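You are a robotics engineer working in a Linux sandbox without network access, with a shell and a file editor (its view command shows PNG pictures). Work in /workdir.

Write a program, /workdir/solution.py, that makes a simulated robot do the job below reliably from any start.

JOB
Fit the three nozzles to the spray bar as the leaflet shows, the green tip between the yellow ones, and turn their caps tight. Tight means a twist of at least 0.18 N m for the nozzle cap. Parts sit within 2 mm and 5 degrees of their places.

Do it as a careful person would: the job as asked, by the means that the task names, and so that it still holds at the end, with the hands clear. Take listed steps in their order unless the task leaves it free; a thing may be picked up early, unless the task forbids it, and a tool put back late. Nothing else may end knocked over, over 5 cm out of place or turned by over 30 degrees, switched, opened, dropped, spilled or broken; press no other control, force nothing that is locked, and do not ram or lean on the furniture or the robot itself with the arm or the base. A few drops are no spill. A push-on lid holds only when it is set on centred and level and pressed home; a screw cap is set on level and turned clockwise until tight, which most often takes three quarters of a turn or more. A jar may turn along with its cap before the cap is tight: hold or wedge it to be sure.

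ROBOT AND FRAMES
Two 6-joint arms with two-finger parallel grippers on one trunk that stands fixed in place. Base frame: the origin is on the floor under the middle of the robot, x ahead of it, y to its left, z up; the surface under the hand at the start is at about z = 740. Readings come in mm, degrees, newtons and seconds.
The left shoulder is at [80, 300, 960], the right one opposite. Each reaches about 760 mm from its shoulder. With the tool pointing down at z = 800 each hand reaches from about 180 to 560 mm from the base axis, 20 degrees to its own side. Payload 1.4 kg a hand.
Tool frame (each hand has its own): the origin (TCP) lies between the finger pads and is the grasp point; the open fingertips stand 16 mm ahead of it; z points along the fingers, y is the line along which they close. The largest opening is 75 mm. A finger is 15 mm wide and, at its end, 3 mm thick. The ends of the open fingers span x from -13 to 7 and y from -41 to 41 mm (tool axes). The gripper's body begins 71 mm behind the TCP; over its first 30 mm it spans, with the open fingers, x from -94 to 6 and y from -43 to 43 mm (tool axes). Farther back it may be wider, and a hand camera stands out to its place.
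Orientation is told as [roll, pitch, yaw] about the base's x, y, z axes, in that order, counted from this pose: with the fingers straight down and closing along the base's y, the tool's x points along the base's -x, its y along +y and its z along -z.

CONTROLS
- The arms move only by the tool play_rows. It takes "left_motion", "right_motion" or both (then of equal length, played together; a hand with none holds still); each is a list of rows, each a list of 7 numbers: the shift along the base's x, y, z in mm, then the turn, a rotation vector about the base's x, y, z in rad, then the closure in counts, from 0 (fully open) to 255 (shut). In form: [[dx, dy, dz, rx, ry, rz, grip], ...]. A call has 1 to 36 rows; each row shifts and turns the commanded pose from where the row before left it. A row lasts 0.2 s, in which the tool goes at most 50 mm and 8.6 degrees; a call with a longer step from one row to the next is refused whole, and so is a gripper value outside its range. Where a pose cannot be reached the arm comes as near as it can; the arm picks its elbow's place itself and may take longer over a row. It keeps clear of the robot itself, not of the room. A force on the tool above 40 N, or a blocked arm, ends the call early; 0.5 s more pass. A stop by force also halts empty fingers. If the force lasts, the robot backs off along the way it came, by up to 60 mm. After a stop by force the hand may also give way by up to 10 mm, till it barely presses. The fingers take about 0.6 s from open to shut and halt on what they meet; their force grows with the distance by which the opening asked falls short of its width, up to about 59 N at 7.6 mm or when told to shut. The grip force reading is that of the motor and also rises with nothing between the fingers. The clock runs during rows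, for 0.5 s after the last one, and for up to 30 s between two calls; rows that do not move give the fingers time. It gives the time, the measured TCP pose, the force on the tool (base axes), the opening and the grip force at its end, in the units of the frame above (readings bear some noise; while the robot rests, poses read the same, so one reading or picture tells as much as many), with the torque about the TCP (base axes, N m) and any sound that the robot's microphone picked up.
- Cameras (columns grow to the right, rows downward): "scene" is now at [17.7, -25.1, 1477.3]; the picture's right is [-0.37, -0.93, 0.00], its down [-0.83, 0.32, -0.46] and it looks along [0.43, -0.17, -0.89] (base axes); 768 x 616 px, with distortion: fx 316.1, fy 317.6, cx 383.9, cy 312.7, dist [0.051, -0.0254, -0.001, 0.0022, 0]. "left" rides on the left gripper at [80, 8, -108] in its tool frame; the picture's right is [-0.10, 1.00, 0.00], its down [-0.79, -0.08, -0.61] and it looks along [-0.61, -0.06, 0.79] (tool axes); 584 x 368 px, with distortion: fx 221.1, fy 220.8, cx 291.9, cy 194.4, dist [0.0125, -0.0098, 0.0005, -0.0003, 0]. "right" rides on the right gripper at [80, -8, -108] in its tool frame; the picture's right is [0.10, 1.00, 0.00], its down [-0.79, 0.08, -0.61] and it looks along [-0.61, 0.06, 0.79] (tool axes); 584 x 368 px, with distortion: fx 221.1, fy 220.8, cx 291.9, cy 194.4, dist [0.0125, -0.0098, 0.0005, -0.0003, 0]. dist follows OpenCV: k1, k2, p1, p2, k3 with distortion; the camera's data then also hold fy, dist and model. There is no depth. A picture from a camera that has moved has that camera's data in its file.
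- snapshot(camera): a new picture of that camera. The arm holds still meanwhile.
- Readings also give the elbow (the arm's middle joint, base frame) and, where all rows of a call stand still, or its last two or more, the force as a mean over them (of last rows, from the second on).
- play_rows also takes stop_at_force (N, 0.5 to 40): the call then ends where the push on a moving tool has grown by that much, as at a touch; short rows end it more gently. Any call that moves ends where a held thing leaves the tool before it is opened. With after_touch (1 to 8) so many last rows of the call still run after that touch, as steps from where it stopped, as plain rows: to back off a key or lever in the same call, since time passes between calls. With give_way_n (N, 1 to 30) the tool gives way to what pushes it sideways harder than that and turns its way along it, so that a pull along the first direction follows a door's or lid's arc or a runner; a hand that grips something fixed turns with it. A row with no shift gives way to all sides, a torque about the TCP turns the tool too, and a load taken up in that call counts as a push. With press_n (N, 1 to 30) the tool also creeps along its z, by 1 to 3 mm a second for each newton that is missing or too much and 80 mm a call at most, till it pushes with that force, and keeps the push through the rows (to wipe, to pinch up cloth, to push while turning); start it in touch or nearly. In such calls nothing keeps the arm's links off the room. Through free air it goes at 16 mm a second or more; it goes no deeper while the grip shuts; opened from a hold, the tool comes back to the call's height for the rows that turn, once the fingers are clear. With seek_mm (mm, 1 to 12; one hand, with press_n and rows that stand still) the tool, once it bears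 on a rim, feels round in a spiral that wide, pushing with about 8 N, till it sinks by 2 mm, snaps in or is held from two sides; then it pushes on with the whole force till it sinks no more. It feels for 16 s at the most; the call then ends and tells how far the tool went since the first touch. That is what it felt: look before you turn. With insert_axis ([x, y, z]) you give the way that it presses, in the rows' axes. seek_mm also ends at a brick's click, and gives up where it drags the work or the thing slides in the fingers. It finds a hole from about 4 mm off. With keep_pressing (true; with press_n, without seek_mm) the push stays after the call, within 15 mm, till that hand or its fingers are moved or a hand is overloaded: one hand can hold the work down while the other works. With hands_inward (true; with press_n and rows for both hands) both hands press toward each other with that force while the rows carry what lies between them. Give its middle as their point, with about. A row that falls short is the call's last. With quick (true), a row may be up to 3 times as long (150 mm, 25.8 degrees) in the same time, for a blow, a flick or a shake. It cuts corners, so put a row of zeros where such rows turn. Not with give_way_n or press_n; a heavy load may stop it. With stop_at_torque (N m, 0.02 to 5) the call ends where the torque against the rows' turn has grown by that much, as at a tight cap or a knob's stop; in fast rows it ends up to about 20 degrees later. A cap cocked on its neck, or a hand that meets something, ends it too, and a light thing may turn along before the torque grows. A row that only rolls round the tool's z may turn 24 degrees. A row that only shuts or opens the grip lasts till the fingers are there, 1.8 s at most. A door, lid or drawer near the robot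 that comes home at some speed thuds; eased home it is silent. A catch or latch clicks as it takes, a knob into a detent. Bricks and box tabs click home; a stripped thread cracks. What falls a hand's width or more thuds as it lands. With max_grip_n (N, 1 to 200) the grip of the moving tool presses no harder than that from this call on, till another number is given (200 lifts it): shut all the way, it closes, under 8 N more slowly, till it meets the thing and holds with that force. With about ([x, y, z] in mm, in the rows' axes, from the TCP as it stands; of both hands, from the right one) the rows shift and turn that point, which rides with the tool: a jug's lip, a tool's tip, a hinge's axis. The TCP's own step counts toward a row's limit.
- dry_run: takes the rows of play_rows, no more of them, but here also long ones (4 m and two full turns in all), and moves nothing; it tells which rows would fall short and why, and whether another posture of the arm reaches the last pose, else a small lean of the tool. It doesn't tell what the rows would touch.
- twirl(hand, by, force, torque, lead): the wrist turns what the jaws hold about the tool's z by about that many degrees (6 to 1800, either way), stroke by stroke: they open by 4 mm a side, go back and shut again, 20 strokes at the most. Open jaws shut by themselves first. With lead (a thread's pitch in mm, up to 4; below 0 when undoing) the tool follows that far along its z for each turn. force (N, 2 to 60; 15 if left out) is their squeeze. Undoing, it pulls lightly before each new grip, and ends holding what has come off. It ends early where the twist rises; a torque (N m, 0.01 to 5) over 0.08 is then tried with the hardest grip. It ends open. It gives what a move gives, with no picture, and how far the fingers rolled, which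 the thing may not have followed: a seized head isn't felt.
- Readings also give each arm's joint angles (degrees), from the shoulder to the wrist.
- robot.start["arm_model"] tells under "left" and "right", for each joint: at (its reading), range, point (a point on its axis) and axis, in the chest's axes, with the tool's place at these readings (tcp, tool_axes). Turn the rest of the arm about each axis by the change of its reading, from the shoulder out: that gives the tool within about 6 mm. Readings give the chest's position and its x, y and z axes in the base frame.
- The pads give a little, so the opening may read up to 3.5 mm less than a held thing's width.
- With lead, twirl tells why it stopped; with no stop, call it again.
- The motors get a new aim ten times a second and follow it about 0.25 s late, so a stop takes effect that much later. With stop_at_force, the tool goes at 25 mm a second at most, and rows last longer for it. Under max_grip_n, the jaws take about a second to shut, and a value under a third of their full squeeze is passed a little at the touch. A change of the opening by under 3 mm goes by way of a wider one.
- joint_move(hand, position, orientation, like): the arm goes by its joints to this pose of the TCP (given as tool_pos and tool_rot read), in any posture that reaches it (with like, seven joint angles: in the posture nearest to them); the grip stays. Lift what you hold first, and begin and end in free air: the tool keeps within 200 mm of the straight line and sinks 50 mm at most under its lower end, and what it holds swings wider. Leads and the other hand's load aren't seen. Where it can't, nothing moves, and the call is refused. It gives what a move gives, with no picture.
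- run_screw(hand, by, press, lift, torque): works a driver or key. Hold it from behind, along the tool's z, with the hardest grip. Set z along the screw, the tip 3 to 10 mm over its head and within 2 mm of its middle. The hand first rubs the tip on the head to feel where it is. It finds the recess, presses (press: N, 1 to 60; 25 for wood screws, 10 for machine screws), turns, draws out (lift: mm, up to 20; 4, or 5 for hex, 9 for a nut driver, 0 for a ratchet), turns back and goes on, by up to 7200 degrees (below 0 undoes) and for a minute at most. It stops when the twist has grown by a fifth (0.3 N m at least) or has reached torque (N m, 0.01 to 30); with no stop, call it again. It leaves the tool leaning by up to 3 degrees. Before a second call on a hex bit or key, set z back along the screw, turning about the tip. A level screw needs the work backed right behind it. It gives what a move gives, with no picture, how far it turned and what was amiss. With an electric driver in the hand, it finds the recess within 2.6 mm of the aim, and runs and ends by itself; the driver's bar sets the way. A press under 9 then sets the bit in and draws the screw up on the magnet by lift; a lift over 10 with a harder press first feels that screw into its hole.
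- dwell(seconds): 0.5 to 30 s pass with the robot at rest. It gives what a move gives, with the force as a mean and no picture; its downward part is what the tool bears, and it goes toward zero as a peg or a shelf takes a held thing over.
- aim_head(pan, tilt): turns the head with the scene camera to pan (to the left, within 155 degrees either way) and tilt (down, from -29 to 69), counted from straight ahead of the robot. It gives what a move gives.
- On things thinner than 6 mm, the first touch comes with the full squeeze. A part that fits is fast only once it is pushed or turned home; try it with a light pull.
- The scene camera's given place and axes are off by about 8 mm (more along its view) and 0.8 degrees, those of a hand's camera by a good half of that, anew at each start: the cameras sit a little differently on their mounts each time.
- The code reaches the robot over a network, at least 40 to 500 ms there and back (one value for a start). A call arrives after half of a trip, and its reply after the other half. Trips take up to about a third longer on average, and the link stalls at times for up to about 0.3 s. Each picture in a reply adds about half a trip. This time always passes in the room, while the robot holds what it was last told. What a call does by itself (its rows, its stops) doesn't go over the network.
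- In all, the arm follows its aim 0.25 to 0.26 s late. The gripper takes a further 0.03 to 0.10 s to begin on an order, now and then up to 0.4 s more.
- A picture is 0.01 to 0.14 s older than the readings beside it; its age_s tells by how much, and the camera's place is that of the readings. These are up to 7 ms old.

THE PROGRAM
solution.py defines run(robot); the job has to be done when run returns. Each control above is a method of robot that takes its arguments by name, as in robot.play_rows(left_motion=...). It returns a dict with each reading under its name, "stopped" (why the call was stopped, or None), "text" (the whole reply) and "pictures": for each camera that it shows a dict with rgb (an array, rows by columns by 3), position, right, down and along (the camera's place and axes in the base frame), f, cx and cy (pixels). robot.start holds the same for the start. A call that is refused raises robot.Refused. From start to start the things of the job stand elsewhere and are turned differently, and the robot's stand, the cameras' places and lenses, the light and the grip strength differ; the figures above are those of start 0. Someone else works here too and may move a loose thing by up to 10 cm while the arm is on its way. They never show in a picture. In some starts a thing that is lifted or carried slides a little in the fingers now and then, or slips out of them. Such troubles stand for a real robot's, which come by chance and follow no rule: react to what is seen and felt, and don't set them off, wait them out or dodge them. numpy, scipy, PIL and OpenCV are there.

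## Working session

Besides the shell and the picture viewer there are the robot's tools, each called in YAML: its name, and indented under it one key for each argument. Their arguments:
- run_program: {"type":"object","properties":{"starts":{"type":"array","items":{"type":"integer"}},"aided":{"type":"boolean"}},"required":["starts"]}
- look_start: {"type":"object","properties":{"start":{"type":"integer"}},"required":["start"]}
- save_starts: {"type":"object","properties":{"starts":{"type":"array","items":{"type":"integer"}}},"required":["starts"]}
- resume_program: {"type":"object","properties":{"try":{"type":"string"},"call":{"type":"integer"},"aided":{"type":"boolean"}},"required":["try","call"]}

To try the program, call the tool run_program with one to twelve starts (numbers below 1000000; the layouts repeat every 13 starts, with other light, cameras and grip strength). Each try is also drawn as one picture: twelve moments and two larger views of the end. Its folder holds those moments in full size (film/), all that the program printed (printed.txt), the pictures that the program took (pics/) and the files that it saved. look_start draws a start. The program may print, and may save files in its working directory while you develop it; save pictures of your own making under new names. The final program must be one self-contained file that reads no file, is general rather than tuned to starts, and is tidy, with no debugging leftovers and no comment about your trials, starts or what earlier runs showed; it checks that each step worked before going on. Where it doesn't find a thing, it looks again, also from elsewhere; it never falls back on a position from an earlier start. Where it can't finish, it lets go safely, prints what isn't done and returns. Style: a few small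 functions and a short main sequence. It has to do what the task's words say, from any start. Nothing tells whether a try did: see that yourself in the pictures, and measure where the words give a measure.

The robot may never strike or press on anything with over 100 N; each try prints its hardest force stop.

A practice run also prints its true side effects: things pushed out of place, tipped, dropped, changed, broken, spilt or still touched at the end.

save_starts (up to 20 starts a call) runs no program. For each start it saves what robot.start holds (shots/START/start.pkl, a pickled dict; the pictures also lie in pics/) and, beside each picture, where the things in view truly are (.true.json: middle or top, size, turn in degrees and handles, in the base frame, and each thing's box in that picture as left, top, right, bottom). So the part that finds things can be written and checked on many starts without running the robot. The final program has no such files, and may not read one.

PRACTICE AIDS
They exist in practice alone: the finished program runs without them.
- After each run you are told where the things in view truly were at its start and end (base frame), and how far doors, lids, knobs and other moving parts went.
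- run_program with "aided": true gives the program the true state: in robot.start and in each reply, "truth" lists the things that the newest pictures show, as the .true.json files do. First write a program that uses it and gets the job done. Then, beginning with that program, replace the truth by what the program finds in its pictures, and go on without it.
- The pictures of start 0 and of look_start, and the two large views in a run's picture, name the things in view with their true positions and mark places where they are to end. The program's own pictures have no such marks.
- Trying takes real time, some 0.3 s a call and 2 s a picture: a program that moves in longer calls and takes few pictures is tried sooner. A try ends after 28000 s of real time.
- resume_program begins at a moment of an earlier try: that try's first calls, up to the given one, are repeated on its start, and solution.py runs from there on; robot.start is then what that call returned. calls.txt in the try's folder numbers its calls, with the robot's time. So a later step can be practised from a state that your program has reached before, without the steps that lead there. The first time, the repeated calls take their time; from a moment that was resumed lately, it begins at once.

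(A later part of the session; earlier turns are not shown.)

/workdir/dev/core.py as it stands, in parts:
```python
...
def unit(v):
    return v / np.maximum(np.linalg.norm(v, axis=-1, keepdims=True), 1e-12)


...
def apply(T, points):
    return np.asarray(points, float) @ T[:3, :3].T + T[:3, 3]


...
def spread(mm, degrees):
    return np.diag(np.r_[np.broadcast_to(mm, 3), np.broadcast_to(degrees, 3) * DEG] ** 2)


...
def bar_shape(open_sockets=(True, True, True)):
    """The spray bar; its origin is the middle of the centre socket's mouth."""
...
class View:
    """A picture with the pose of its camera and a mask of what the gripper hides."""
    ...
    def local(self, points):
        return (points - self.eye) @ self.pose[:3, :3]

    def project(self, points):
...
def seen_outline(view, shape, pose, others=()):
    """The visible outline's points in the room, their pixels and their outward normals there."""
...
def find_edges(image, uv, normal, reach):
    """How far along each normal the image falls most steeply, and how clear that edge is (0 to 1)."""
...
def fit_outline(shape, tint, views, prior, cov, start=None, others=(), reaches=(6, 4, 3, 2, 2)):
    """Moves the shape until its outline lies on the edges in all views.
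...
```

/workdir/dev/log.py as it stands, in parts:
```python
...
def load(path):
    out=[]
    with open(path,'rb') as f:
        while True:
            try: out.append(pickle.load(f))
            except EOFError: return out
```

```bash
cd /workdir; cat dev/job.py; cat dev/exp.py; cat dev/log.py; cat dev/show.py; cat solution.py
```

```text
from room import *


# ---------------------------------------------------------------- finding and picking a part

YAWS = np.arange(-180, 180, 7.5) * DEG


def bearing_to(arm, point):
    return np.arctan2(*(point - arm.chain.base).T[1::-1])


def in_sight(room, eyes, target, without=None):
    """Whether nothing on the table stands between these eyes and the target."""
    points = target + unit(eyes - target)[..., None, :] * np.arange(4, 130, 5)[:, None]
    return distance(room.solids(without), points).min(-1) > 3


def resting_poses(kind, centre, level):
    """The ways in which a part can rest on a level, with its middle above the given point."""
    ways = [(np.eye(3), kind.height / 2), (rot(np.pi * X), kind.height / 2)]
    ways += [(rot(yaw * Z) @ rot(kind.lying * Y), kind.radius - 1.2 * (kind is not CAP))
             for yaw in np.arange(12) * np.pi / 6]
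    return [frame(np.r_[centre[:2], level + height] - kind.height / 2 * R[:, 2], R) for R, height in ways]


def refit(part, view, drift, span=0):
    """Fits a part to a new view; the arm's way there may have been misjudged by `drift`."""
    cov = part.cov + spread(drift, 0.3)
    if span:
        return search_outline(part.kind.shape, part.kind.tint, view, part.pose, cov, span)
    return fit_outline(part.kind.shape, part.kind.tint, [view], part.pose, cov)


def inspect(room, part):
    """Looks at a part from two sides with a hand's camera, to learn where and how it rests."""
    turn, elevation, far, below = grid(np.arange(-60, 61, 15) * DEG, np.array([35, 50, 65]) * DEG,
                                       (175, 215, 265), np.array([16, 28]) * DEG)
    options = []
    for arm in room.arms:
        poses = arm.vantage(part.centre, bearing_to(arm, part.centre) + turn, elevation, far,
                            52 * DEG + below - elevation)
        eyes = (poses @ arm.mount)[:, :3, 3]
        good = (room.rate(arm, poses, opening=75)[1] > 22) & in_sight(room, eyes, part.centre, part)
        rays, cost = unit(eyes[good] - part.centre), far[good] / 200 + np.abs(turn[good]) / 6
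        if good.sum() > 1:
            merit = np.minimum(np.arccos(np.clip(rays @ rays.T, -1, 1)), 0.7) * 3 - cost - cost[:, None]
            pair = np.unravel_index(merit.argmax(), merit.shape)
            options.append((merit.max() - np.linalg.norm(part.centre - arm.chain.base) / 300, arm,
                            poses[good][list(pair)]))
    if not options:
        raise Trouble(f"no hand can look at the {part.kind.name}")
    _, arm, poses = max(options, key=lambda option: option[0])
    arm.jaws(75)
    kind, views, rays, centre = part.kind, [], [], part.centre
    for pose in poses:
        room.travel(arm, pose)
        views.append(arm.look())
        near = [seen.centre for seen in room.spot_parts(views[-1]) if seen.kind is kind]
        found = min(near, key=lambda seen: np.linalg.norm(seen - centre), default=np.inf)
        if np.linalg.norm(found - centre) > 28:
            raise Trouble(f"the {kind.name} is no longer where it was")
        centre = found
    level = TABLE + 8 * room.on_holder(centre)
    best = -1.0, None
    for pose in resting_poses(kind, centre, level):
        guess, score = Part(kind, pose, spread((6, 6, 4), 6 if abs(pose[2, 2]) > 0.9 else (5, 5, 15))), 0.0
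        for view in views[::-1] + views[1:]:
            fit = refit(guess, view, 1.2, span=9)
            guess, score = Part(kind, fit.pose, fit.cov), score + fit.share / 3
        log("  hyp", pose[:3, 2], score, guess.pose[:3, 2], guess.centre)
        best = max(best, (score + 0.05 * (pose[2, 2] > 0.9), guess), key=lambda pair: pair[0])
    if best[0] < 0.45:
        raise Trouble(f"the {kind.name} does not show clearly")
    part.pose, part.cov = best[1].pose, best[1].cov
    return arm


def grasp_poses(part, yaw, tilt):
    """The tool's poses that pinch a part."""
    R = heading(yaw, tilt)
    droop = -(R @ (np.array([(7, 0, 13), (-5, 0, 13)]) - PAD).T)[..., 2, :].min(-1)
    point = apply(part.pose, (part.kind.pinch + 9.5) * Z) if part.kind is STRAINER else part.centre
    height = part.pose[2, 3] + part.kind.pinch + droop
    return frame(point * (1, 1, 0) + height[..., None] * Z - R @ PAD, R)


def pick(room, arm, part, yaw, tilt):
    """Closes in on a part under the eye of the hand's camera, pinches it and lifts it."""
    kind = part.kind
    room.travel(arm, shifted(grasp_poses(part, yaw, tilt), 45 * Z))
    arm.jaws(kind.width + 22)
    for height, drift in ((22, 2.0), (8, 0.6), (0, 0.5), (0, 0.4), (0, 0.3), (0, 0.3), (0, 0.3)):
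        fit = refit(part, arm.look(), drift, span=12 if drift > 1 else 0)
        if fit.share < 0.4:
            raise Trouble(f"the {kind.name} is no longer where it was")
        part.pose, part.cov = fit.pose, fit.cov
        goal = shifted(grasp_poses(part, yaw, tilt), height * Z)
        miss = gap(goal, arm.tool)[:3] @ rot(yaw * Z)
        log("  pick", height, fit.share, miss, part.centre, part.pose[:3, 2], np.sqrt(np.diag(part.cov)[:3]))
        if height == 0 and (np.abs(miss) < (1.5, 0.7, 1.0)).all():
            break
        arm.slide(goal, 40)
    arm.jaws(0, max_grip_n=25)
    arm.load = Part(kind, inv(arm.tool) @ part.pose, None)
    log("  width", arm.opening, arm.reply[arm.side + "_grip_force"], arm.load.pose[:3, 3])
    arm.load.pose[1, 3] = 0
    room.parts.remove(part)
    arm.slide(shifted(arm.tool, 40 * Z), 60)


# ---------------------------------------------------------------- fitting a part

def holding_poses(arm, place, yaws):
    """The tool's poses that bring its load upright to a place, facing these ways."""
    hold = inv(arm.load.pose)
    return frame(place, rot((np.asarray(yaws)[..., None] - yaw_of(hold)) * Z)) @ hold


def watch_pose(room, arm, work, target):
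    """Where the other hand's camera sees the target from the side, while this hand is at `work`."""
    other, q = room.other(arm), arm.chain.inverse(work)[0]
    turn, elevation, far, below, skew = grid(np.arange(45, 136, 15) * DEG, np.array([15, 25]) * DEG,
                                             (180, 220, 260, 310, 370), np.array([8, 22]) * DEG,
                                             np.array([-30, 0, 30]) * DEG)
    poses = other.vantage(target, yaw_of(work) + arm.sign * turn, elevation, far, 52 * DEG + below - elevation, skew)
    clear = room.rate(other, poses, other_at=q)[1]
    cost = far / 200 / np.sin(turn) + 0.2 * np.abs(skew) + 0.3 * ((skew == 0) & (below < 0.2)) + 9 * (clear < 25)
    cost += 9 * ~in_sight(room, (poses @ other.mount)[:, :3, 3], target + 12 * Z)
    return cost.min(), poses[cost.argmin()]


def measure(room, arm, index, cov):
    """Where the load is, counted from a socket, by both hands' cameras."""
    views, held = [], arm.tool @ arm.load.pose
    for viewer in (arm, room.other(arm)):
        view = viewer.look()
        view.cover(finger_hulls(arm.tool, arm.opening), 2)
        fit = room.sight_bar(view, [(arm.load.kind.shape, held)])
        if viewer is arm:
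            to_bar = room.bar @ inv(fit.pose)
        log("   bar", viewer.side, fit.share, fit.met, gap(fit.pose, room.bar)[:3], np.sqrt(np.diag(fit.cov)[:3]))
        view.pose = room.bar @ inv(fit.pose) @ view.pose
        views.append(view)
    kind = arm.load.kind
    fit = fit_outline(kind.shape, kind.tint, views, to_bar @ held, cov, others=[(room.bar_shape(), room.bar)])
    room.robot.note("measure", views=[(v.pose, v.hidden) for v in views], pose=fit.pose, bar=room.bar, kind=kind.name)
    arm.load.pose = inv(to_bar @ arm.tool) @ fit.pose
    seen = inv(room.socket(index)) @ fit.pose
    log("   load", fit.share, fit.met, seen[:3, 3], seen[:2, 2] / DEG, "hold", arm.load.pose[:3, 3], np.sqrt(np.diag(fit.cov)[:3]))
    return seen, inv(to_bar) @ room.socket(index)
from job import *
from log import Logged
import pickle,os
def begin(robot):
    robot=Logged(robot);room=Room(robot);room.survey();room.calibrate();room.survey();return robot,room
def truth(robot,near,cam='scene'):
    T=robot.snapshot(camera=cam).get('truth') or []
    return [(t['name'],t['centre'],t['tilt'],t['yaw']) for t in T if np.linalg.norm(np.array(t['centre'][:2])-near[:2])<25 and 'holder' not in t['name']]
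def state(arm,tag=''):
    r=arm.reply;s=arm.side
    log('    ',tag,'tcp',arm.tool[:3,3],'cmd-read',gap(arm.command,arm.reading)[:3],'F',r[s+'_contact_force'],'M',r[s+'_moment'],'w',arm.opening,r['stopped'],[l for l in r['text'].split('\n') if not l.startswith(('left_','right_','time_s','chest','head'))])
def fetch(room,arm,kind,near,tilt=35):
    part=min([p for p in room.parts if p.kind is kind],key=lambda p:np.linalg.norm(p.centre[:2]-near))
    a=inspect(room,part);log('inspected',a.side,part.centre,part.pose[:3,2])
    if a is not arm:room.travel(a,a.home())
    q,clear=room.rate(arm,grasp_poses(part,YAWS,tilt*DEG),opening=kind.width+22,without=part)
    yaw=YAWS[(np.minimum(clear,2.5)-np.abs(YAWS-bearing_to(arm,part.centre))).argmax()]
    pick(room,arm,part,yaw,tilt*DEG)
def hover(room,arm,index,height,yaws=YAWS):
    place=apply(room.socket(index),height*Z)
    poses=holding_poses(arm,place,yaws);clear=room.rate(arm,poses)[1]
    opts=[(watch_pose(room,arm,p,place-10*Z),p,y) for p,c,y in zip(poses,clear,yaws) if c>0]
    (cost,watch),work,yaw=min(opts,key=lambda o:o[0][0]+.5*abs(o[2]-bearing_to(arm,place)))
    log('hover',yaw/DEG,cost,watch[:3,3])
    room.travel(arm,shifted(work,10*Z));o=room.other(arm);o.jaws(0);room.travel(o,watch);arm.slide(work,30)
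    return yaw
def servo(room,arm,index,yaw,height,tol=.4,n=6,off=(0,0)):
    cov=spread(3,4)
    for k in range(n):
        seen,socket=measure(room,arm,index,cov)
        if np.linalg.norm(seen[:2,3]-off)<tol and abs(seen[2,3]-height)<1.2 and np.linalg.norm(seen[:2,2])<1.5*DEG:break
        if k<n-1:arm.slide(holding_poses(arm,apply(socket,np.r_[off,height]),yaw),30)
    return seen,socket
def save(room,name):
    r=room.robot;room.robot=None
    for a in room.arms:a.robot=None
    K=list(KINDS)
    pickle.dump((room,K),open(f'/workdir/dev/ck_{name}.pkl','wb'));print('checkpoint',name,'call',r._n,os.getcwd())
    room.robot=r
    for a in room.arms:a.robot=r
def restore(robot,name):
    room,K=pickle.load(open(f'/workdir/dev/ck_{name}.pkl','rb'));robot=Logged(robot);room.robot=robot
    m=lambda k:KINDS[[id(x) for x in K].index(id(k))]
    for p in room.parts+[a.load for a in room.arms if a.load]:p.kind=m(p.kind)
    room.fitted=[[m(k) for k in f] for f in room.fitted]
    for a in room.arms:a.robot=robot
    return robot,room
import pickle, numpy as np
class Logged:
    """records every call with its arguments and reply"""
    def __init__(s,robot):
        s._r=robot;s.start=robot.start;s.Refused=robot.Refused;s._f=open('log.pkl','wb');s._n=0
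        pickle.dump(('start',{},dict(robot.start)),s._f)
    def note(s,tag,**kw):
        pickle.dump(('note',dict(tag=tag,**kw),{}),s._f);s._f.flush()
    def __getattr__(s,name):
        f=getattr(s._r,name)
        def call(**kw):
            r=f(**kw);s._n+=1
            pickle.dump((name,kw,dict(r,n=s._n)),s._f);s._f.flush()
            return r
        return call
def load(path):
    out=[]
    with open(path,'rb') as f:
        while True:
            try: out.append(pickle.load(f))
            except EOFError: return out
# usage: show.py run first count  -> overlays of the measure notes
from job import *
from log import load
import sys
L=load(f'../runs/{sys.argv[1]}/log.pkl');K={k.name:k for k in KINDS};ims=[];last=[]
for n,k,r in L:
    if n=='snapshot' and k['camera']!='scene':last.append(r['pictures'][k['camera']])
    if n=='note' and k['tag']=='measure':
        for pic,(pose,hid) in zip(last[-2:],k['views']):
            v=View(pic);v.pose=pose;v.hidden=hid;S=5
            im=cv2.resize(v.rgb.astype(np.uint8),None,fx=S,fy=S,interpolation=cv2.INTER_CUBIC);im=(255*(im/255.)**.7).astype(np.uint8)
            for sh,T,o,c in ((K[k['kind']].shape,k['pose'],[(bar_shape(),k['bar'])],(255,255,255)),(bar_shape(),k['bar'],[],(255,0,0))):
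                for p in (seen_outline(v,sh,T,o)[1]+.5)*S:cv2.circle(im,tuple(p.astype(int)),1,c,-1)
            c=(v.project(k['pose'][:3,3])*S).astype(int);im=np.pad(im,((200,200),(200,200),(0,0)))
            ims.append(im[c[1]+20:c[1]+380,c[0]+50:c[0]+350][::-1,::-1])
sel=[int(a) for a in sys.argv[2:]];ims=[ims[2*i+j] for i in sel for j in (0,1)]
while len(ims)%6:ims.append(0*ims[0])
cv2.imwrite('../z.png',np.vstack([np.hstack(ims[i:i+6]) for i in range(0,len(ims),6)])[...,::-1])
import sys;sys.path.insert(0,'/workdir/dev')
from exp import *
def run(robot):
    robot,room=restore(robot,'cap');L,R=room.arms
    S=room.socket(0)[:3,3]
    def cap():return [t[1:] for t in truth(robot,S,'left') if 'cap' in t[0]]
    yaw=15*DEG;P=apply(L.tool,L.load.pose[:3,3])*(1,1,0)+S[2]*Z
    L.slide(holding_poses(L,P-12*Z,yaw),15)
    room.travel(R,R.home());stops=0
    for s in range(20):
        z=-5-.55*s
        q=L.chain.inverse(holding_poses(L,P+(z-2)*Z,np.linspace(yaw,-70*DEG,16)[1:]))[0]
        L.follow(q,200,stop_at_torque=.3);state(L,f'turn {yaw_of(L.tool)/DEG:.0f}')
        stops+=bool(L.reply['stopped'])
        L.jaws(50);log('open',cap())
        if stops>2:break
        y0=yaw_of(L.tool);yaw=30*DEG
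        L.follow(L.chain.inverse(holding_poses(L,P+z*Z,np.linspace(y0,yaw,16)[1:]))[0],200);L.jaws(0)
        if s==9:save(room,'cap2')
    L.jaws(50);L.slide(shifted(L.tool,40*Z));L.look()
```

```bash
cd /workdir; cat start0/pics/000_scene.true.json 2>/dev/null | head -c 3000; ls start0/pics shots; ls runs/010_start23 runs/010_start23/pics | head -40; nproc; free -g
```

```text
shots:
0
1
10
11
12
2
3
4
5
6
7
8
9

start0/pics:
000_left.json
000_left.png
000_right.json
000_right.png
000_scene.json
000_scene.png
runs/010_start23:
calls.txt
dev.txt
film
film.png
log.pkl
pics
printed.txt
solution.py

runs/010_start23/pics:
000_left.json
000_left.png
000_right.json
000_right.png
000_scene.json
000_scene.png
005_scene.json
005_scene.png
008_left.json
008_left.png
011_left.json
011_left.png
013_left.json
013_left.png
016_left.json
016_left.png
018_left.json
018_left.png
021_left.json
021_left.png
023_left.json
023_left.png
025_left.json
025_left.png
028_left.json
028_left.png
031_left.json
031_left.png
036_right.json
2
               total        used        free      shared  buff/cache   available
Mem:               3           0           3           0           0           3
Swap:              0           0           0
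```

View /workdir/start0/pics/000_scene.png

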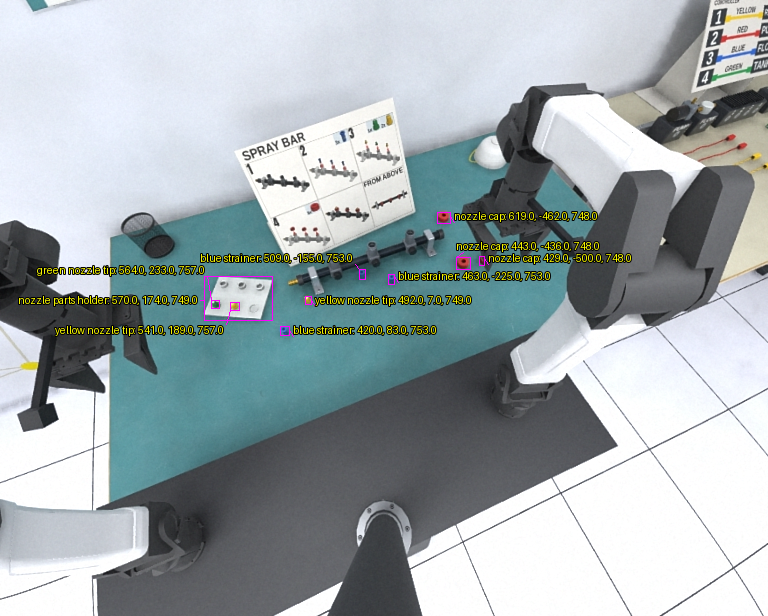

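```bash
cd /workdir; ls shots/0 shots/0/pics; python3 - <<'E'
import json,glob
for s in range(13):
    T={}
    for f in glob.glob(f'shots/{s}/**/*.true.json',recursive=True):
        d=json.load(open(f))
        if isinstance(d,dict): d=d.get('things',d)
        for t in d:
            T[(t['name'],tuple(t['centre']))]=t
    if s==0: print(list(T.values())[0])
    print(s,'; '.join(f"{k[0].replace('nozzle ','').replace('blue ','')[:7]} {k[1][0]:.0f},{k[1][1]:.0f},{k[1][2]:.0f}"+(f" t{t['tilt']:.0f} y{t['yaw']:.0f}" if t['tilt']>3 or 'holder' in k[0] else '') for k,t in sorted(T.items()) if any(w in k[0] for w in('nozzle','strainer'))))
E
cat dev/t5.py; cat runs/010_start23/dev.txt | cut -c1-220 | head -120
```

```text
shots/0:
pics
start.pkl

shots/0/pics:
000_left.json
000_left.png
000_left.true.json
000_right.json
000_right.png
000_right.true.json
000_scene.json
000_scene.png
000_scene.true.json
{'name': 'blue strainer', 'centre': [463.0, -225.0, 753.0], 'size': [17.0, 17.0, 27.0], 'yaw': 108.0, 'tilt': 0, 'foot_top_z': [740.0, 767.0], 'box': [28, 195, 47, 208]}
0 straine 420,83,753; straine 463,-225,753; straine 509,-155,753; green t 564,233,757; cap 429,-500,748; cap 443,-436,748; cap 619,-462,748; parts h 570,174,749 t0 y-117; yellow  492,7,749; yellow  541,189,757
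1 straine 359,-10,753; straine 380,144,753; straine 689,301,753; green t 458,305,757; cap 371,-334,748; cap 458,-293,748; cap 511,-586,748; parts h 488,254,749 t0 y-92; yellow  461,157,747 t102 y-179; yellow  492,136,749
2 straine 444,138,753; straine 480,185,753; straine 663,396,747 t84 y124; green t 397,308,749; cap 384,-278,748; cap 442,-409,748; cap 470,-251,748; yellow  581,293,757; yellow  604,249,757
3 straine 474,-132,753; straine 491,-55,753; straine 686,26,753; green t 379,170,749; cap 397,-440,748; cap 458,-362,748; cap 609,-596,748; parts h 594,204,749 t0 y-93; yellow  493,-15,749; yellow  562,206,757
4 straine 512,285,753; straine 580,-37,753; straine 627,8,753; green t 414,331,749; cap 369,-491,748; cap 429,-427,748; cap 532,-402,748; parts h 372,124,749 t0 y-74; yellow  353,98,757; yellow  360,45,757
5 straine 400,111,753; straine 506,47,753; straine 507,160,759; green t 363,444,749; cap 377,-248,748; cap 385,-381,748; cap 452,-195,748; parts h 394,248,749 t0 y-87; yellow  349,186,759 t14 y60; yellow  362,246,757
6 straine 453,-155,753; straine 454,277,753; straine 502,-27,753; green t 382,313,749; cap 369,-235,748; cap 623,-256,748; cap 631,-482,748; parts h 568,247,749 t0 y-99; yellow  331,74,749; yellow  536,252,757
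7 straine 311,232,753; straine 383,17,753; straine 480,-111,753; green t 340,363,749; cap 436,-378,748; cap 471,-285,748; cap 558,-468,748; parts h 566,331,749 t0 y-108; yellow  520,294,757; yellow  535,341,757
8 straine 380,6,753; straine 472,-112,753; straine 511,-74,753; green t 474,322,749; cap 481,-543,748; cap 497,-350,748; cap 550,-428,748; parts h 495,185,749 t0 y-90; yellow  343,-2,749; yellow  463,185,757
9 straine 433,225,753; straine 471,191,753; straine 492,74,753; green t 450,455,749; cap 362,-269,748; cap 496,-239,748; cap 560,-416,748; parts h 555,323,749 t0 y-118; yellow  504,293,757; yellow  527,338,757
10 straine 437,244,753; straine 468,72,753; straine 501,130,753; green t 519,463,747 t102 y-36; cap 417,-171,748; cap 465,-353,748; cap 637,-306,748; parts h 525,357,749 t0 y-92; yellow  375,170,749; yellow  493,358,757
11 straine 436,89,753; straine 501,44,753; straine 607,161,753; green t 544,529,747 t102 y-6; cap 481,-109,748; cap 497,-248,748; parts h 565,416,749 t0 y-105; yellow  505,358,757; yellow  534,424,757
12 straine 433,-159,753; straine 486,-12,753; straine 628,187,753; green t 382,296,757; cap 341,-353,748; cap 472,-384,748; cap 673,-377,748; parts h 433,267,749 t0 y-62; yellow  405,252,757; yellow  468,37,749
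from room import *
from log import load
import time
np.set_printoptions(precision=1,suppress=True,linewidth=220)
KN={'blue strainer':STRAINER,'yellow nozzle tip':YELLOW,'green nozzle tip':GREEN,'nozzle cap':CAP}
ims=[]
for st in range(13,25):
    L=load(f'../runs/007_start{st}/log.pkl')
    r=[r for n,k,r in L if n=='snapshot' and k['camera']=='scene'][0]
    class R:
        start=L[0][2]
        def aim_head(**k):pass
        def snapshot(**k):return r
    room=Room(R);room.park=lambda:None;t0=time.time()
    room.survey();v=room.overview(0);ok=room.align(v)
    hh=None;e=[];P=list(room.parts)
    for th in r['truth']:
        if th['name'] in KN:
            c=[p for p in P if p.kind is KN[th['name']] and np.linalg.norm(p.centre-th['centre'])<40]
            if c:p=min(c,key=lambda p:np.linalg.norm(p.centre-th['centre']));P.remove(p);e.append((p.centre-th['centre'])[:2])
            else:print('  missed',th)
        elif 'holder' in th['name']:hh=(room.holder[:2,3]-th['centre'][:2],round(np.degrees(np.arctan2(room.holder[1,0],room.holder[0,0]))-th['yaw']-90))
    print(st,ok,room.bar[:2,3],np.degrees(room.bar[1,0]).round(1),len(e),np.mean(e,0),np.abs(e-np.mean(e,0)).max(0),hh,[(p.kind.name,p.centre) for p in P],round(time.time()-t0,1))
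    im=v.rgb.astype(np.uint8).copy();im[v.hidden]//=2
    for s in room.solids():cv2.polylines(im,[cv2.convexHull(v.project(corners(s)).round().astype(np.int32))],True,(255,0,255))
    ims.append(im[130:450,110:660])
cv2.imwrite('../z.png',np.vstack([np.hstack(ims[i:i+3]) for i in range(0,12,3)])[...,::-1])
sight left 0.92 313.95 [-14.35  -0.08 -10.46   0.04   0.02  -0.05] [ 0.83 -0.46  0.28 -1.55  0.43 -2.8 ]
sight left 0.86 130.0 [-0.53 -0.15 -1.48 -0.01  0.02 -0.01] [ 0.62 -0.59  0.38 -1.66  0.04 -3.21]
sight left 0.88 252.48 [ 0.71  0.17 -4.58  0.01 -0.    0.01] [ 1.22 -0.53  0.15 -1.27  0.69 -2.46]
sight left 0.9 290.68 [ 1.83 -1.04  0.62 -0.01  0.02  0.01] [ 1.04 -0.82  0.61 -1.42  0.5  -2.54]
sight left 0.9 327.0 [ 0.78  2.39  2.47 -0.01  0.01  0.  ] [ 0.96 -0.58  0.46 -1.6   0.48 -2.54]
sight left 0.92 311.69 [ 0.35  2.18 -2.    0.01  0.01  0.01] [ 0.95 -0.54  0.43 -1.7   0.57 -2.5 ]
sight left 0.74 117.41 [ 1.54 -0.52  3.57 -0.01 -0.01 -0.  ] [ 0.74 -0.33  0.23 -1.58  0.32 -2.78]
sight left 0.89 204.48 [ 0.01 -1.26  2.39 -0.01 -0.   -0.  ] [ 0.7  -0.21  0.13 -1.52  0.24 -2.8 ]
sight right 0.88 288.42 [ 1.03 15.45  7.83  0.05 -0.02 -0.01] [-0.72  0.85 -1.6   2.52  1.33 -2.46]
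sight right 0.83 223.47 [ 6.74  0.53  4.42  0.   -0.02  0.  ] [-0.91 -0.13 -0.12  2.49  1.55 -2.16]
sight right 0.91 316.51 [-0.73 -0.26 -1.96 -0.    0.02  0.  ] [-0.81 -0.33  0.23  2.1   1.77 -1.98]
sight right 0.9 296.95 [-0.12 -0.67  0.26 -0.   -0.   -0.  ] [-0.81 -0.39  0.35  1.99  1.71 -2.  ]
sight right 0.92 309.58 [ 1.62 -1.19  0.01 -0.    0.   -0.  ] [-0.82 -0.45  0.46  1.92  1.64 -2.03]
sight right 0.79 115.0 [-0.71  2.76  0.95  0.01 -0.01  0.  ] [-0.85 -0.37  0.34  2.06  1.7  -2.02]
sight right 0.9 291.71 [-1.64  0.62  0.24  0.    0.01 -0.  ] [-0.88 -0.37  0.39  2.02  1.69 -2.08]
sight right 0.83 191.0 [ 1.83  0.06  0.43  0.   -0.01 -0.  ] [-0.89 -0.38  0.38  2.09  1.69 -2.07]
misfit [0.64 1.05 1.28 0.68 1.06 0.5 ] [538.71 -14.39 827.  ]
  hyp [0. 0. 1.] 0.88 [-0.01 -0.    1.  ] [441.17 233.15 752.91]
  hyp [ 0. -0. -1.] 0.41 [-0.01  0.04 -1.  ] [445.82 232.32 745.64]
  hyp [0.99 0.   0.1 ] 0.25 [0.99 0.14 0.06] [436.81 233.25 755.5 ]
  hyp [0.86 0.5  0.1 ] 0.29 [ 0.9   0.43 -0.01] [439.33 231.83 751.8 ]
  hyp [0.5  0.86 0.1 ] 0.21 [0.55 0.83 0.1 ] [439.11 230.14 754.81]
  hyp [0.   0.99 0.1 ] 0.25 [ 0.23  0.97 -0.05] [441.74 224.68 758.56]
  hyp [-0.5   0.86  0.1 ] 0.25 [-0.62  0.77  0.16] [452.49 226.83 752.78]
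  hyp [-0.86  0.5   0.1 ] 0.27 [-0.66  0.74  0.11] [448.04 229.34 752.85]
  hyp [-0.99  0.    0.1 ] 0.19 [-0.97 -0.13  0.2 ] [439.68 233.45 754.65]
  hyp [-0.86 -0.5   0.1 ] 0.17 [-0.89 -0.44  0.11] [444.38 234.26 744.47]
  hyp [-0.5  -0.86  0.1 ] 0.24 [-0.53 -0.85  0.04] [444.51 240.97 757.23]
  hyp [-0.   -0.99  0.1 ] 0.2 [-0.06 -0.99  0.16] [443.12 240.67 757.33]
  hyp [ 0.5  -0.86  0.1 ] 0.25 [ 0.68 -0.73  0.11] [442.69 239.78 755.75]
  hyp [ 0.86 -0.5   0.1 ] 0.44 [ 0.91 -0.4   0.13] [436.65 234.44 757.4 ]
inspected left [441.17 233.15 752.91] [-0.01 -0.    1.  ]
  pick 22 1.0 [  5.06  -0.72 -21.88] [444.06 232.28 751.44] [-0.02 -0.    1.  ] [0.98 0.21 0.78]
  pick 8 0.99 [  2.06  -1.09 -13.75] [444.97 231.73 751.17] [-0.02 -0.    1.  ] [0.78 0.18 0.5 ]
  pick 0 1.0 [ 1.8  -1.05 -7.7 ] [445.37 230.98 750.89] [-0.02 -0.    1.  ] [0.67 0.17 0.36]
  pick 0 0.97 [ 3.11 -0.34  2.62] [445.64 230.92 751.27] [-0.03 -0.    1.  ] [0.61 0.16 0.28]
  pick 0 0.95 [1.08 0.06 0.34] [446.   232.48 751.56] [-0.03  0.    1.  ] [0.56 0.15 0.26]
  width 15.7 20.8 [15.16  1.17 29.17]
hover -22.5 1.3 [489.71 -10.07 904.64]
   bar left 0.89 284.45 [-0.96 -1.17 -1.64] [0.2  0.17 0.19]
   bar right 0.81 114.39 [-0.25  0.76 -0.04] [0.83 1.06 0.61]
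   load 0.79 77.68 [-2.91  3.56 10.3 ] [-1.59  0.16] hold [17.27  0.31 25.29] [0.29 0.2  0.17]
   bar left 0.9 277.66 [-0.8  -1.43 -1.12] [0.19 0.17 0.18]
   bar right 0.82 101.87 [-0.8   0.06  0.42] [0.82 1.06 0.61]
   load 0.79 77.51 [-4.39  2.67  1.62] [ 1.84 -0.72] hold [17.8   0.31 24.8 ] [0.29 0.2  0.17]
   bar left 0.9 275.0 [-0.13 -0.96 -0.69] [0.19 0.16 0.17]
   bar right 0.81 99.97 [-0.    1.12 -0.07] [0.91 1.18 0.68]
   load 0.79 53.56 [-1.9   0.23 -0.36] [ 0.34 -0.33] hold [18.19  0.34 25.16] [0.34 0.23 0.22]
   bar left 0.92 282.0 [ 0.82  0.44 -0.76] [0.19 0.16 0.17]
   bar right 0.85 110.38 [-0.04  0.84  0.17] [0.78 1.   0.57]
   load 0.74 75.8 [-1.05 -0.64  2.33] [-0.07 -0.37] hold [17.87  0.36 25.15] [0.3  0.2  0.16]
   bar left 0.89 273.91 [ 1.15  1.12 -0.94] [0.19 0.16 0.17]
   bar right 0.78 100.97 [0.03 0.89 0.24] [0.8  1.   0.57]
   load 0.77 78.83 [-1.07 -1.09  2.47] [-0.49  0.29] hold [17.9   0.34 25.02] [0.28 0.19 0.16]
     down tcp [542.87  96.52 842.77] cmd-read [-0.59  2.12 -8.27] F [-5.6, 1.1, 2.3] M [0.04, -0.05, 0.03] w 15.7 None ["left joints allow a turn about the tool's z of: [120.0, -120.0]"]
[('blue strainer', [540.0, 110.0, 824.0], 1, 35.0)]
[('blue strainer', [540.0, 110.0, 806.0], 0, 32.0)]
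  hyp [0. 0. 1.] 0.98 [-0.01  0.    1.  ] [377.68 158.92 750.22]
  hyp [ 0. -0. -1.] 0.63 [ 0.13  0.03 -0.99] [373.61 158.87 748.55]
  hyp [ 0.98  0.   -0.21] 0.74 [ 0.87  0.05 -0.49] [382.57 159.15 741.64]
  hyp [ 0.85  0.49 -0.21] 0.72 [ 0.87  0.06 -0.49] [382.57 159.2  741.65]
  hyp [ 0.49  0.85 -0.21] 0.37 [ 0.77  0.56 -0.32] [380.76 156.81 744.2 ]
  hyp [ 0.    0.98 -0.21] 0.32 [ 0.29  0.94 -0.18] [373.97 156.76 746.85]
  hyp [-0.49  0.85 -0.21] 0.4 [-0.53  0.82 -0.23] [376.62 157.62 746.92]
  hyp [-0.85  0.49 -0.21] 0.39 [-0.87  0.4  -0.29] [377.32 157.97 745.75]
  hyp [-0.98  0.   -0.21] 0.34 [-0.99  0.03 -0.14] [369.69 158.97 744.03]
  hyp [-0.85 -0.49 -0.21] 0.36 [-0.84 -0.43 -0.32] [378.07 159.4  744.81]
  hyp [-0.49 -0.85 -0.21] 0.27 [-0.46 -0.86 -0.2 ] [372.27 159.3  749.67]
  hyp [-0.   -0.98 -0.21] 0.32 [-0.19 -0.97 -0.17] [378.8  157.91 741.46]
  hyp [ 0.49 -0.85 -0.21] 0.38 [ 0.62 -0.75 -0.2 ] [378.07 155.19 746.06]
  hyp [ 0.85 -0.49 -0.21] 0.52 [ 0.95 -0.23 -0.23] [376.92 160.3  749.14]
inspected left [377.68 158.92 750.22] [-0.01  0.    1.  ]
  pick 22 0.91 [  1.82  -1.95 -21.8 ] [378.   158.39 749.9 ] [-0.02  0.01  1.  ] [1.26 0.62 1.16]
  pick 8 0.94 [  2.82  -1.66 -13.35] [377.97 157.77 749.72] [-0.02  0.01  1.  ] [1.12 0.55 0.82]
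  pick 0 0.9 [ 2.53 -0.07 -8.4 ] [378.28 157.51 749.14] [-0.03  0.02  1.  ] [1.03 0.5  0.64]
  pick 0 0.91 [ 1.62 -0.04  0.42] [379.08 157.65 748.73] [-0.03  0.02  1.  ] [0.95 0.46 0.52]
  pick 0 0.88 [ 2.25 -0.19  0.38] [379.51 157.68 748.58] [-0.04  0.02  1.  ] [0.88 0.43 0.48]
  pick 0 0.85 [ 2.76 -0.27  0.79] [380.08 158.11 748.57] [-0.04  0.02  1.  ] [0.83 0.41 0.45]
  pick 0 0.9 [2.72 0.04 0.89] [380.36 158.12 748.59] [-0.04  0.02  1.  ] [0.8  0.39 0.43]
  width 15.7 21.2 [ 6.09  0.06 21.05]
hover -22.5 1.2 [561.8  -13.29 894.29]
   bar left 0.9 276.11 [ 0.74  0.49 -1.6 ] [0.2  0.17 0.18]
   bar right 0.8 91.91 [ 1.01  0.75 -0.66] [0.82 0.89 0.62]
   load 0.68 51.32 [-0.6  -0.77 13.99] [-1.01  0.21] hold [ 7.34  0.12 18.5 ] [0.22 0.24 0.18]
   bar left 0.95 282.68 [ 0.84  0.92 -1.26] [0.19 0.17 0.18]
   bar right 0.8 86.68 [ 0.95  0.73 -0.59] [0.82 0.9  0.63]
   load 0.72 50.38 [-2.78  0.29  5.29] [-1.48 -3.02] hold [ 7.66  0.2  18.34] [0.23 0.26 0.2 ]
   bar left 0.94 277.14 [ 1.06  0.99 -0.92] [0.2  0.18 0.17]
   bar right 0.81 85.6 [ 1.43  1.17 -0.84] [0.87 0.94 0.66]
   load 0.74 55.21 [-1.35  0.7   3.91] [-1.43 -1.61] hold [ 7.58  0.38 18.3 ] [0.21 0.25 0.2 ]
   bar left 0.92 270.86 [ 0.87  0.76 -1.24] [0.2  0.2  0.18]
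   bar right 0.81 84.49 [ 1.12  0.79 -0.47] [0.83 0.89 0.62]
   load 0.75 56.19 [-3.19  2.33  2.47] [0.28 0.45] hold [ 7.53  0.2  18.23] [0.19 0.25 0.18]
   bar left 0.93 273.34 [-0.46 -0.96 -1.49] [0.2  0.19 0.18]
   bar right 0.8 85.0 [ 1.32  1.02 -0.64] [0.84 0.89 0.63]
   load 0.75 54.15 [-1.48  3.08  2.37] [-0.62  0.33] hold [ 7.62  0.2  17.99] [0.23 0.26 0.21]
     down tcp [539.15  96.49 843.29] cmd-read [ 0.92 -1.75 -9.05] F [-4.1, 2.5, 2.4] M [-0.02, 0.01, -0.03] w 15.7 None ["left joints allow a turn about the tool's z of: [120.0, -120.0]"]
[('blue strainer', [540.0, 110.0, 806.0], 0, 32.0), ('yellow nozzle tip', [540.0, 110.0, 832.0], 9, 57.0)]
[('blue strainer', [540.0, 110.0, 806.0], 0, 32.0), ('yellow nozzle tip', [540.0, 109.0, 829.0], 0, 62.0)]
  hyp [0. 0. 1.] 0.98 [-0.01  0.    1.  ] [ 411.22 -181.94  747.03]
  hyp [ 0. -0. -1.] 0.99 [ 0.01 -0.01 -1.  ] [ 411.18 -181.96  746.63]
  hyp [1. 0. 0.] 0.51 [ 0.98  0.16 -0.13] [ 411.42 -183.04  750.38]
  hyp [0.87 0.5  0.  ] 0.55 [ 0.79  0.59 -0.14] [ 412.26 -180.87  747.55]
  hyp [0.5  0.87 0.  ] 0.55 [ 0.46  0.88 -0.13] [ 411.67 -181.35  749.29]
  hyp [0. 1. 0.] 0.44 [ 0.19  0.96 -0.18] [ 410.59 -182.8   750.66]
  hyp [-0.5   0.87  0.  ] 0.36 [-0.46  0.88 -0.07] [ 409.68 -184.29  752.28]
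  hyp [-0.87  0.5   0.  ] 0.4 [-0.91  0.41  0.08] [ 409.15 -182.85  750.16]
  hyp [-1.  0.  0.] 0.47 [-0.99 -0.14  0.1 ] [ 410.52 -183.28  750.45]
  hyp [-0.87 -0.5   0.  ] 0.54 [-0.83 -0.54  0.14] [ 411.74 -181.25  747.88]
  hyp [-0.5  -0.87  0.  ] 0.52 [-0.48 -0.87  0.11] [ 411.46 -181.69  749.48]
  hyp [-0. -1.  0.] 0.41 [-0.15 -0.98  0.1 ] [ 410.37 -184.15  750.79]
  hyp [ 0.5  -0.87  0.  ] 0.37 [ 0.39 -0.92  0.05] [ 410.16 -185.02  752.18]
  hyp [ 0.87 -0.5   0.  ] 0.41 [ 0.9  -0.41 -0.16] [ 410.87 -183.11  748.64]
inspected right [ 411.22 -181.94  747.03] [-0.01  0.    1.  ]
  pick 22 0.98 [  7.69  -4.24 -15.56] [ 411.34 -189.87  754.46] [-0.01  0.01  1.  ] [0.67 1.02 0.79]
  pick 8 0.98 [  5.67   1.23 -11.49] [ 411.63 -190.77  754.52] [-0.01  0.02  1.  ] [0.61 0.86 0.56]
  pick 0 0.95 [ 4.96  0.75 -4.84] [ 412.86 -190.69  754.96] [-0.01  0.03  1.  ] [0.56 0.77 0.41]
  pick 0 0.97 [ 1.22  1.01 -1.48] [ 413.32 -190.9   754.53] [-0.02  0.04  1.  ] [0.49 0.69 0.34]
  pick 0 0.97 [ 2.11  0.97 -0.41] [ 414.06 -190.74  754.68] [-0.02  0.04  1.  ] [0.46 0.63 0.31]
  pick 0 1.0 [ 2.22  0.99 -0.51] [ 414.23 -190.7   754.38] [-0.02  0.05  1.  ] [0.42 0.59 0.29]
```

```bash
cd /workdir/dev; python3 - <<'E'
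from log import load
for r in ('009_start23','010_start23','011_start23','012_start23'):
    L=load(f'../runs/{r}/log.pkl')
    print(r,[k['kind'][0] for n,k,_ in L if n=='note'],sum(n=='snapshot' for n,k,_ in L))
E
python3 show.py 010_start23 0 4 5 9 10 12; cat mont.py
```

```text
009_start23 ['b', 'b', 'b', 'b', 'b', 'b', 'b', 'y', 'y', 'y', 'y', 'y', 'y', 'y'] 79
010_start23 ['b', 'b', 'b', 'b', 'b', 'y', 'y', 'y', 'y', 'y', 'c', 'c', 'c', 'c', 'c', 'c', 'c', 'c'] 99
011_start23 [] 49
012_start23 [] 15
import sys,glob
from PIL import Image, ImageDraw
def mont(files,out,cols=3,scale=1.0,crop=None):
    ims=[Image.open(f).convert('RGB') for f in files]
    if crop: ims=[i.crop(crop) for i in ims]
    ims=[i.resize((int(i.width*scale),int(i.height*scale)),Image.BICUBIC) for i in ims]
    w=max(i.width for i in ims);h=max(i.height for i in ims)
    W=Image.new('RGB',(w*cols,h*((len(ims)+cols-1)//cols)))
    for k,(i,f) in enumerate(zip(ims,files)):
        ImageDraw.Draw(i).text((3,3),f.split('/')[-1],fill=(255,255,0))
        W.paste(i,((k%cols)*w,(k//cols)*h))
    W.save(out)
if __name__=='__main__':
    cols=int(sys.argv[1]);scale=float(sys.argv[2]);crop=None if sys.argv[3]=='-' else tuple(map(int,sys.argv[3].split(',')))
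    mont(sys.argv[4:],'/workdir/z.png',cols,scale,crop)
```

View /workdir/z.png

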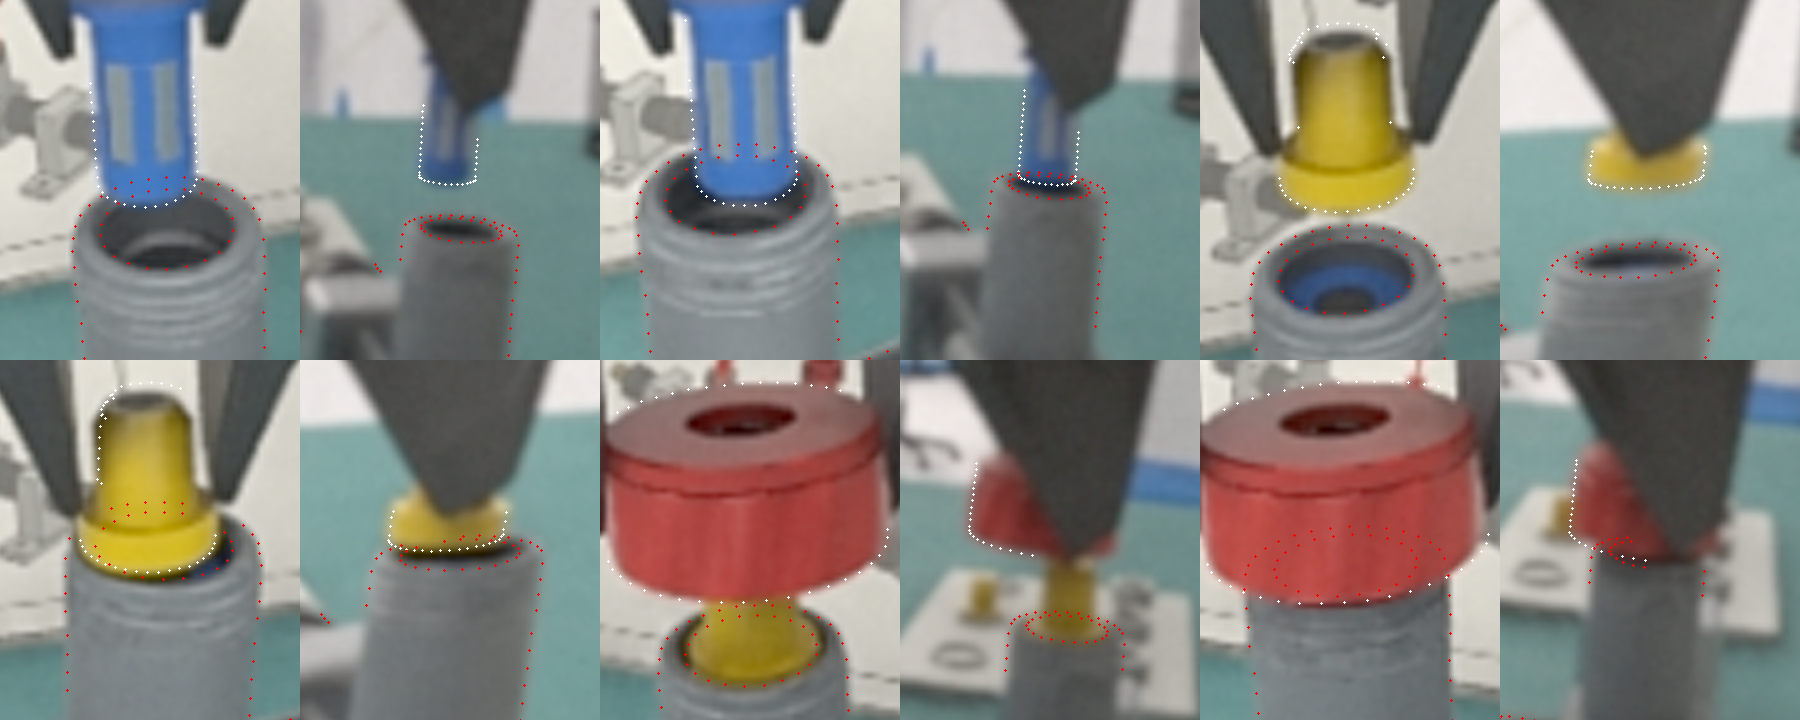

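```bash
cd /workdir/dev; cat > dims.py <<'E'
from job import *
from log import load
import sys
from scipy.optimize import minimize
np.set_printoptions(precision=2,suppress=True,linewidth=200)
def notes(runs):
    out=[]
    for run in runs:
        last=[]
        for n,k,r in load(f'../runs/{run}/log.pkl'):
            if n=='snapshot' and k['camera']!='scene':last.append(r['pictures'][k['camera']])
            if n=='note' and k['tag']=='measure':
                V=[]
                for pic,(pose,hid) in zip(last[-2:],k['views']):
                    v=View(pic);v.pose=pose;v.hidden=hid;V.append(v)
                out.append((k,V))
    return out
N=notes(['009_start23','010_start23'])
def table(kind,shape):
    rows=[]
    for k,V in N:
        if k['kind']!=kind.name:continue
        o=[(bar_shape(),k['bar'])]
        f=fit_outline(shape,kind.tint,V,k['pose'],spread(3,2),others=o)
        one=fit_outline(shape,kind.tint,V[:1],f.pose,spread(5,2),others=o)
        print('  share %.2f tilt'%f.share,f.pose[:2,2]/DEG,'own-only shift',V[0].pose[:3,:3].T@(one.pose[:3,3]-f.pose[:3,3]))
        for j,v in enumerate(V):
            P,uv,nm=seen_outline(v,shape,f.pose,o);off,cl=find_edges(v.rgb@kind.tint,uv,nm,3)
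            Q=apply(inv(f.pose),P);up=unit(v.project(P+.1*f.pose[:3,2])-uv)
            d=(up*nm).sum(1);mm=v.local(P)[:,2]/v.focal[0]
            rows+=[(j,q[2],np.hypot(*q[:2]),0 if abs(dd)<.5 else np.sign(dd),o_*m,c) for q,dd,o_,c,m in zip(Q,d,off,cl,mm)]
    R=np.array(rows)
    for j in (0,1):
        for s in (-1,0,1):
            m=(R[:,0]==j)&(R[:,3]==s)&(R[:,5]>.5)
            zs=np.round(R[m,1]/2)*2
            print('view',j,'dir',s,' '.join(f'z{z:.0f}:{np.median(R[m,4][zs==z]):+.2f}({(zs==z).sum()})' for z in np.unique(zs)))
if __name__=='__main__':
    for kind in (STRAINER,YELLOW,CAP):print(kind.name);table(kind,kind.shape)
E
python3 dims.py; python3 -c "
import json
for t in json.load(open('../shots/0/pics/000_scene.true.json')):print(t['name'],t['size'],t['foot_top_z'])" 2>&1 | sort -u
```

```text
blue strainer
  share 0.74 tilt [-6.45  2.63] own-only shift [ 0.   -0.44  3.33]
  share 0.74 tilt [0.06 1.17] own-only shift [-0.06 -0.35  0.86]
  share 0.74 tilt [0.01 0.26] own-only shift [ 0.   -0.38  2.32]
  share 0.73 tilt [0.09 0.29] own-only shift [ 0.01 -0.38  2.39]
  share 0.74 tilt [-0.86  0.39] own-only shift [ 0.01 -0.32  2.06]
  share 0.76 tilt [-0.67  0.1 ] own-only shift [-0.01 -0.36  2.37]
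  share 0.64 tilt [-0.04 -0.76] own-only shift [ 0.09 -0.02  0.94]
                                                                          ~^^^^^^^^
    for t in json.load(open('../shots/0/pics/000_scene.true.json')):print(t['name'],t['size'],t['foot_top_z'])
  File "<string>", line 3, in <module>
Traceback (most recent call last):
TypeError: string indices must be integers, not 'str'Traceback (most recent call last):
  File "/workdir/dev/dims.py", line 39, in <module>
    for kind in (STRAINER,YELLOW,CAP):print(kind.name);table(kind,kind.shape)
                                                       ~~~~~^^^^^^^^^^^^^^^^^
  File "/workdir/dev/dims.py", line 28, in table
    P,uv,nm=seen_outline(v,shape,f.pose,o);off,cl=find_edges(v.rgb@kind.tint,uv,nm,3)
                                                  ~~~~~~~~~~^^^^^^^^^^^^^^^^^^^^^^^^^
  File "/workdir/dev/core.py", line 317, in find_edges
    profile = sum(cv2.remap(image, (grid + k * across).astype(np.float32), None, cv2.INTER_CUBIC,
              ~~~^^^^^^^^^^^^^^^^^^^^^^^^^^^^^^^^^^^^^^^^^^^^^^^^^^^^^^^^^^^^^^^^^^^^^^^^^^^^^^^^
                            borderMode=cv2.BORDER_REPLICATE) for k in (-0.8, 0, 0.8)) / 3
                            ^^^^^^^^^^^^^^^^^^^^^^^^^^^^^^^^^^^^^^^^^^^^^^^^^^^^^^^^^
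  File "/workdir/dev/core.py", line 317, in <genexpr>
    profile = sum(cv2.remap(image, (grid + k * across).astype(np.float32), None, cv2.INTER_CUBIC,
                  ~~~~~~~~~^^^^^^^^^^^^^^^^^^^^^^^^^^^^^^^^^^^^^^^^^^^^^^^^^^^^^^^^^^^^^^^^^^^^^^
                            borderMode=cv2.BORDER_REPLICATE) for k in (-0.8, 0, 0.8)) / 3
                            ^^^^^^^^^^^^^^^^^^^^^^^^^^^^^^^^
cv2.error: OpenCV(4.12.0) /io/opencv/modules/imgproc/src/imgwarp.cpp:1703: error: (-215:Assertion failed) !_map1.empty() in function 'remap'
```

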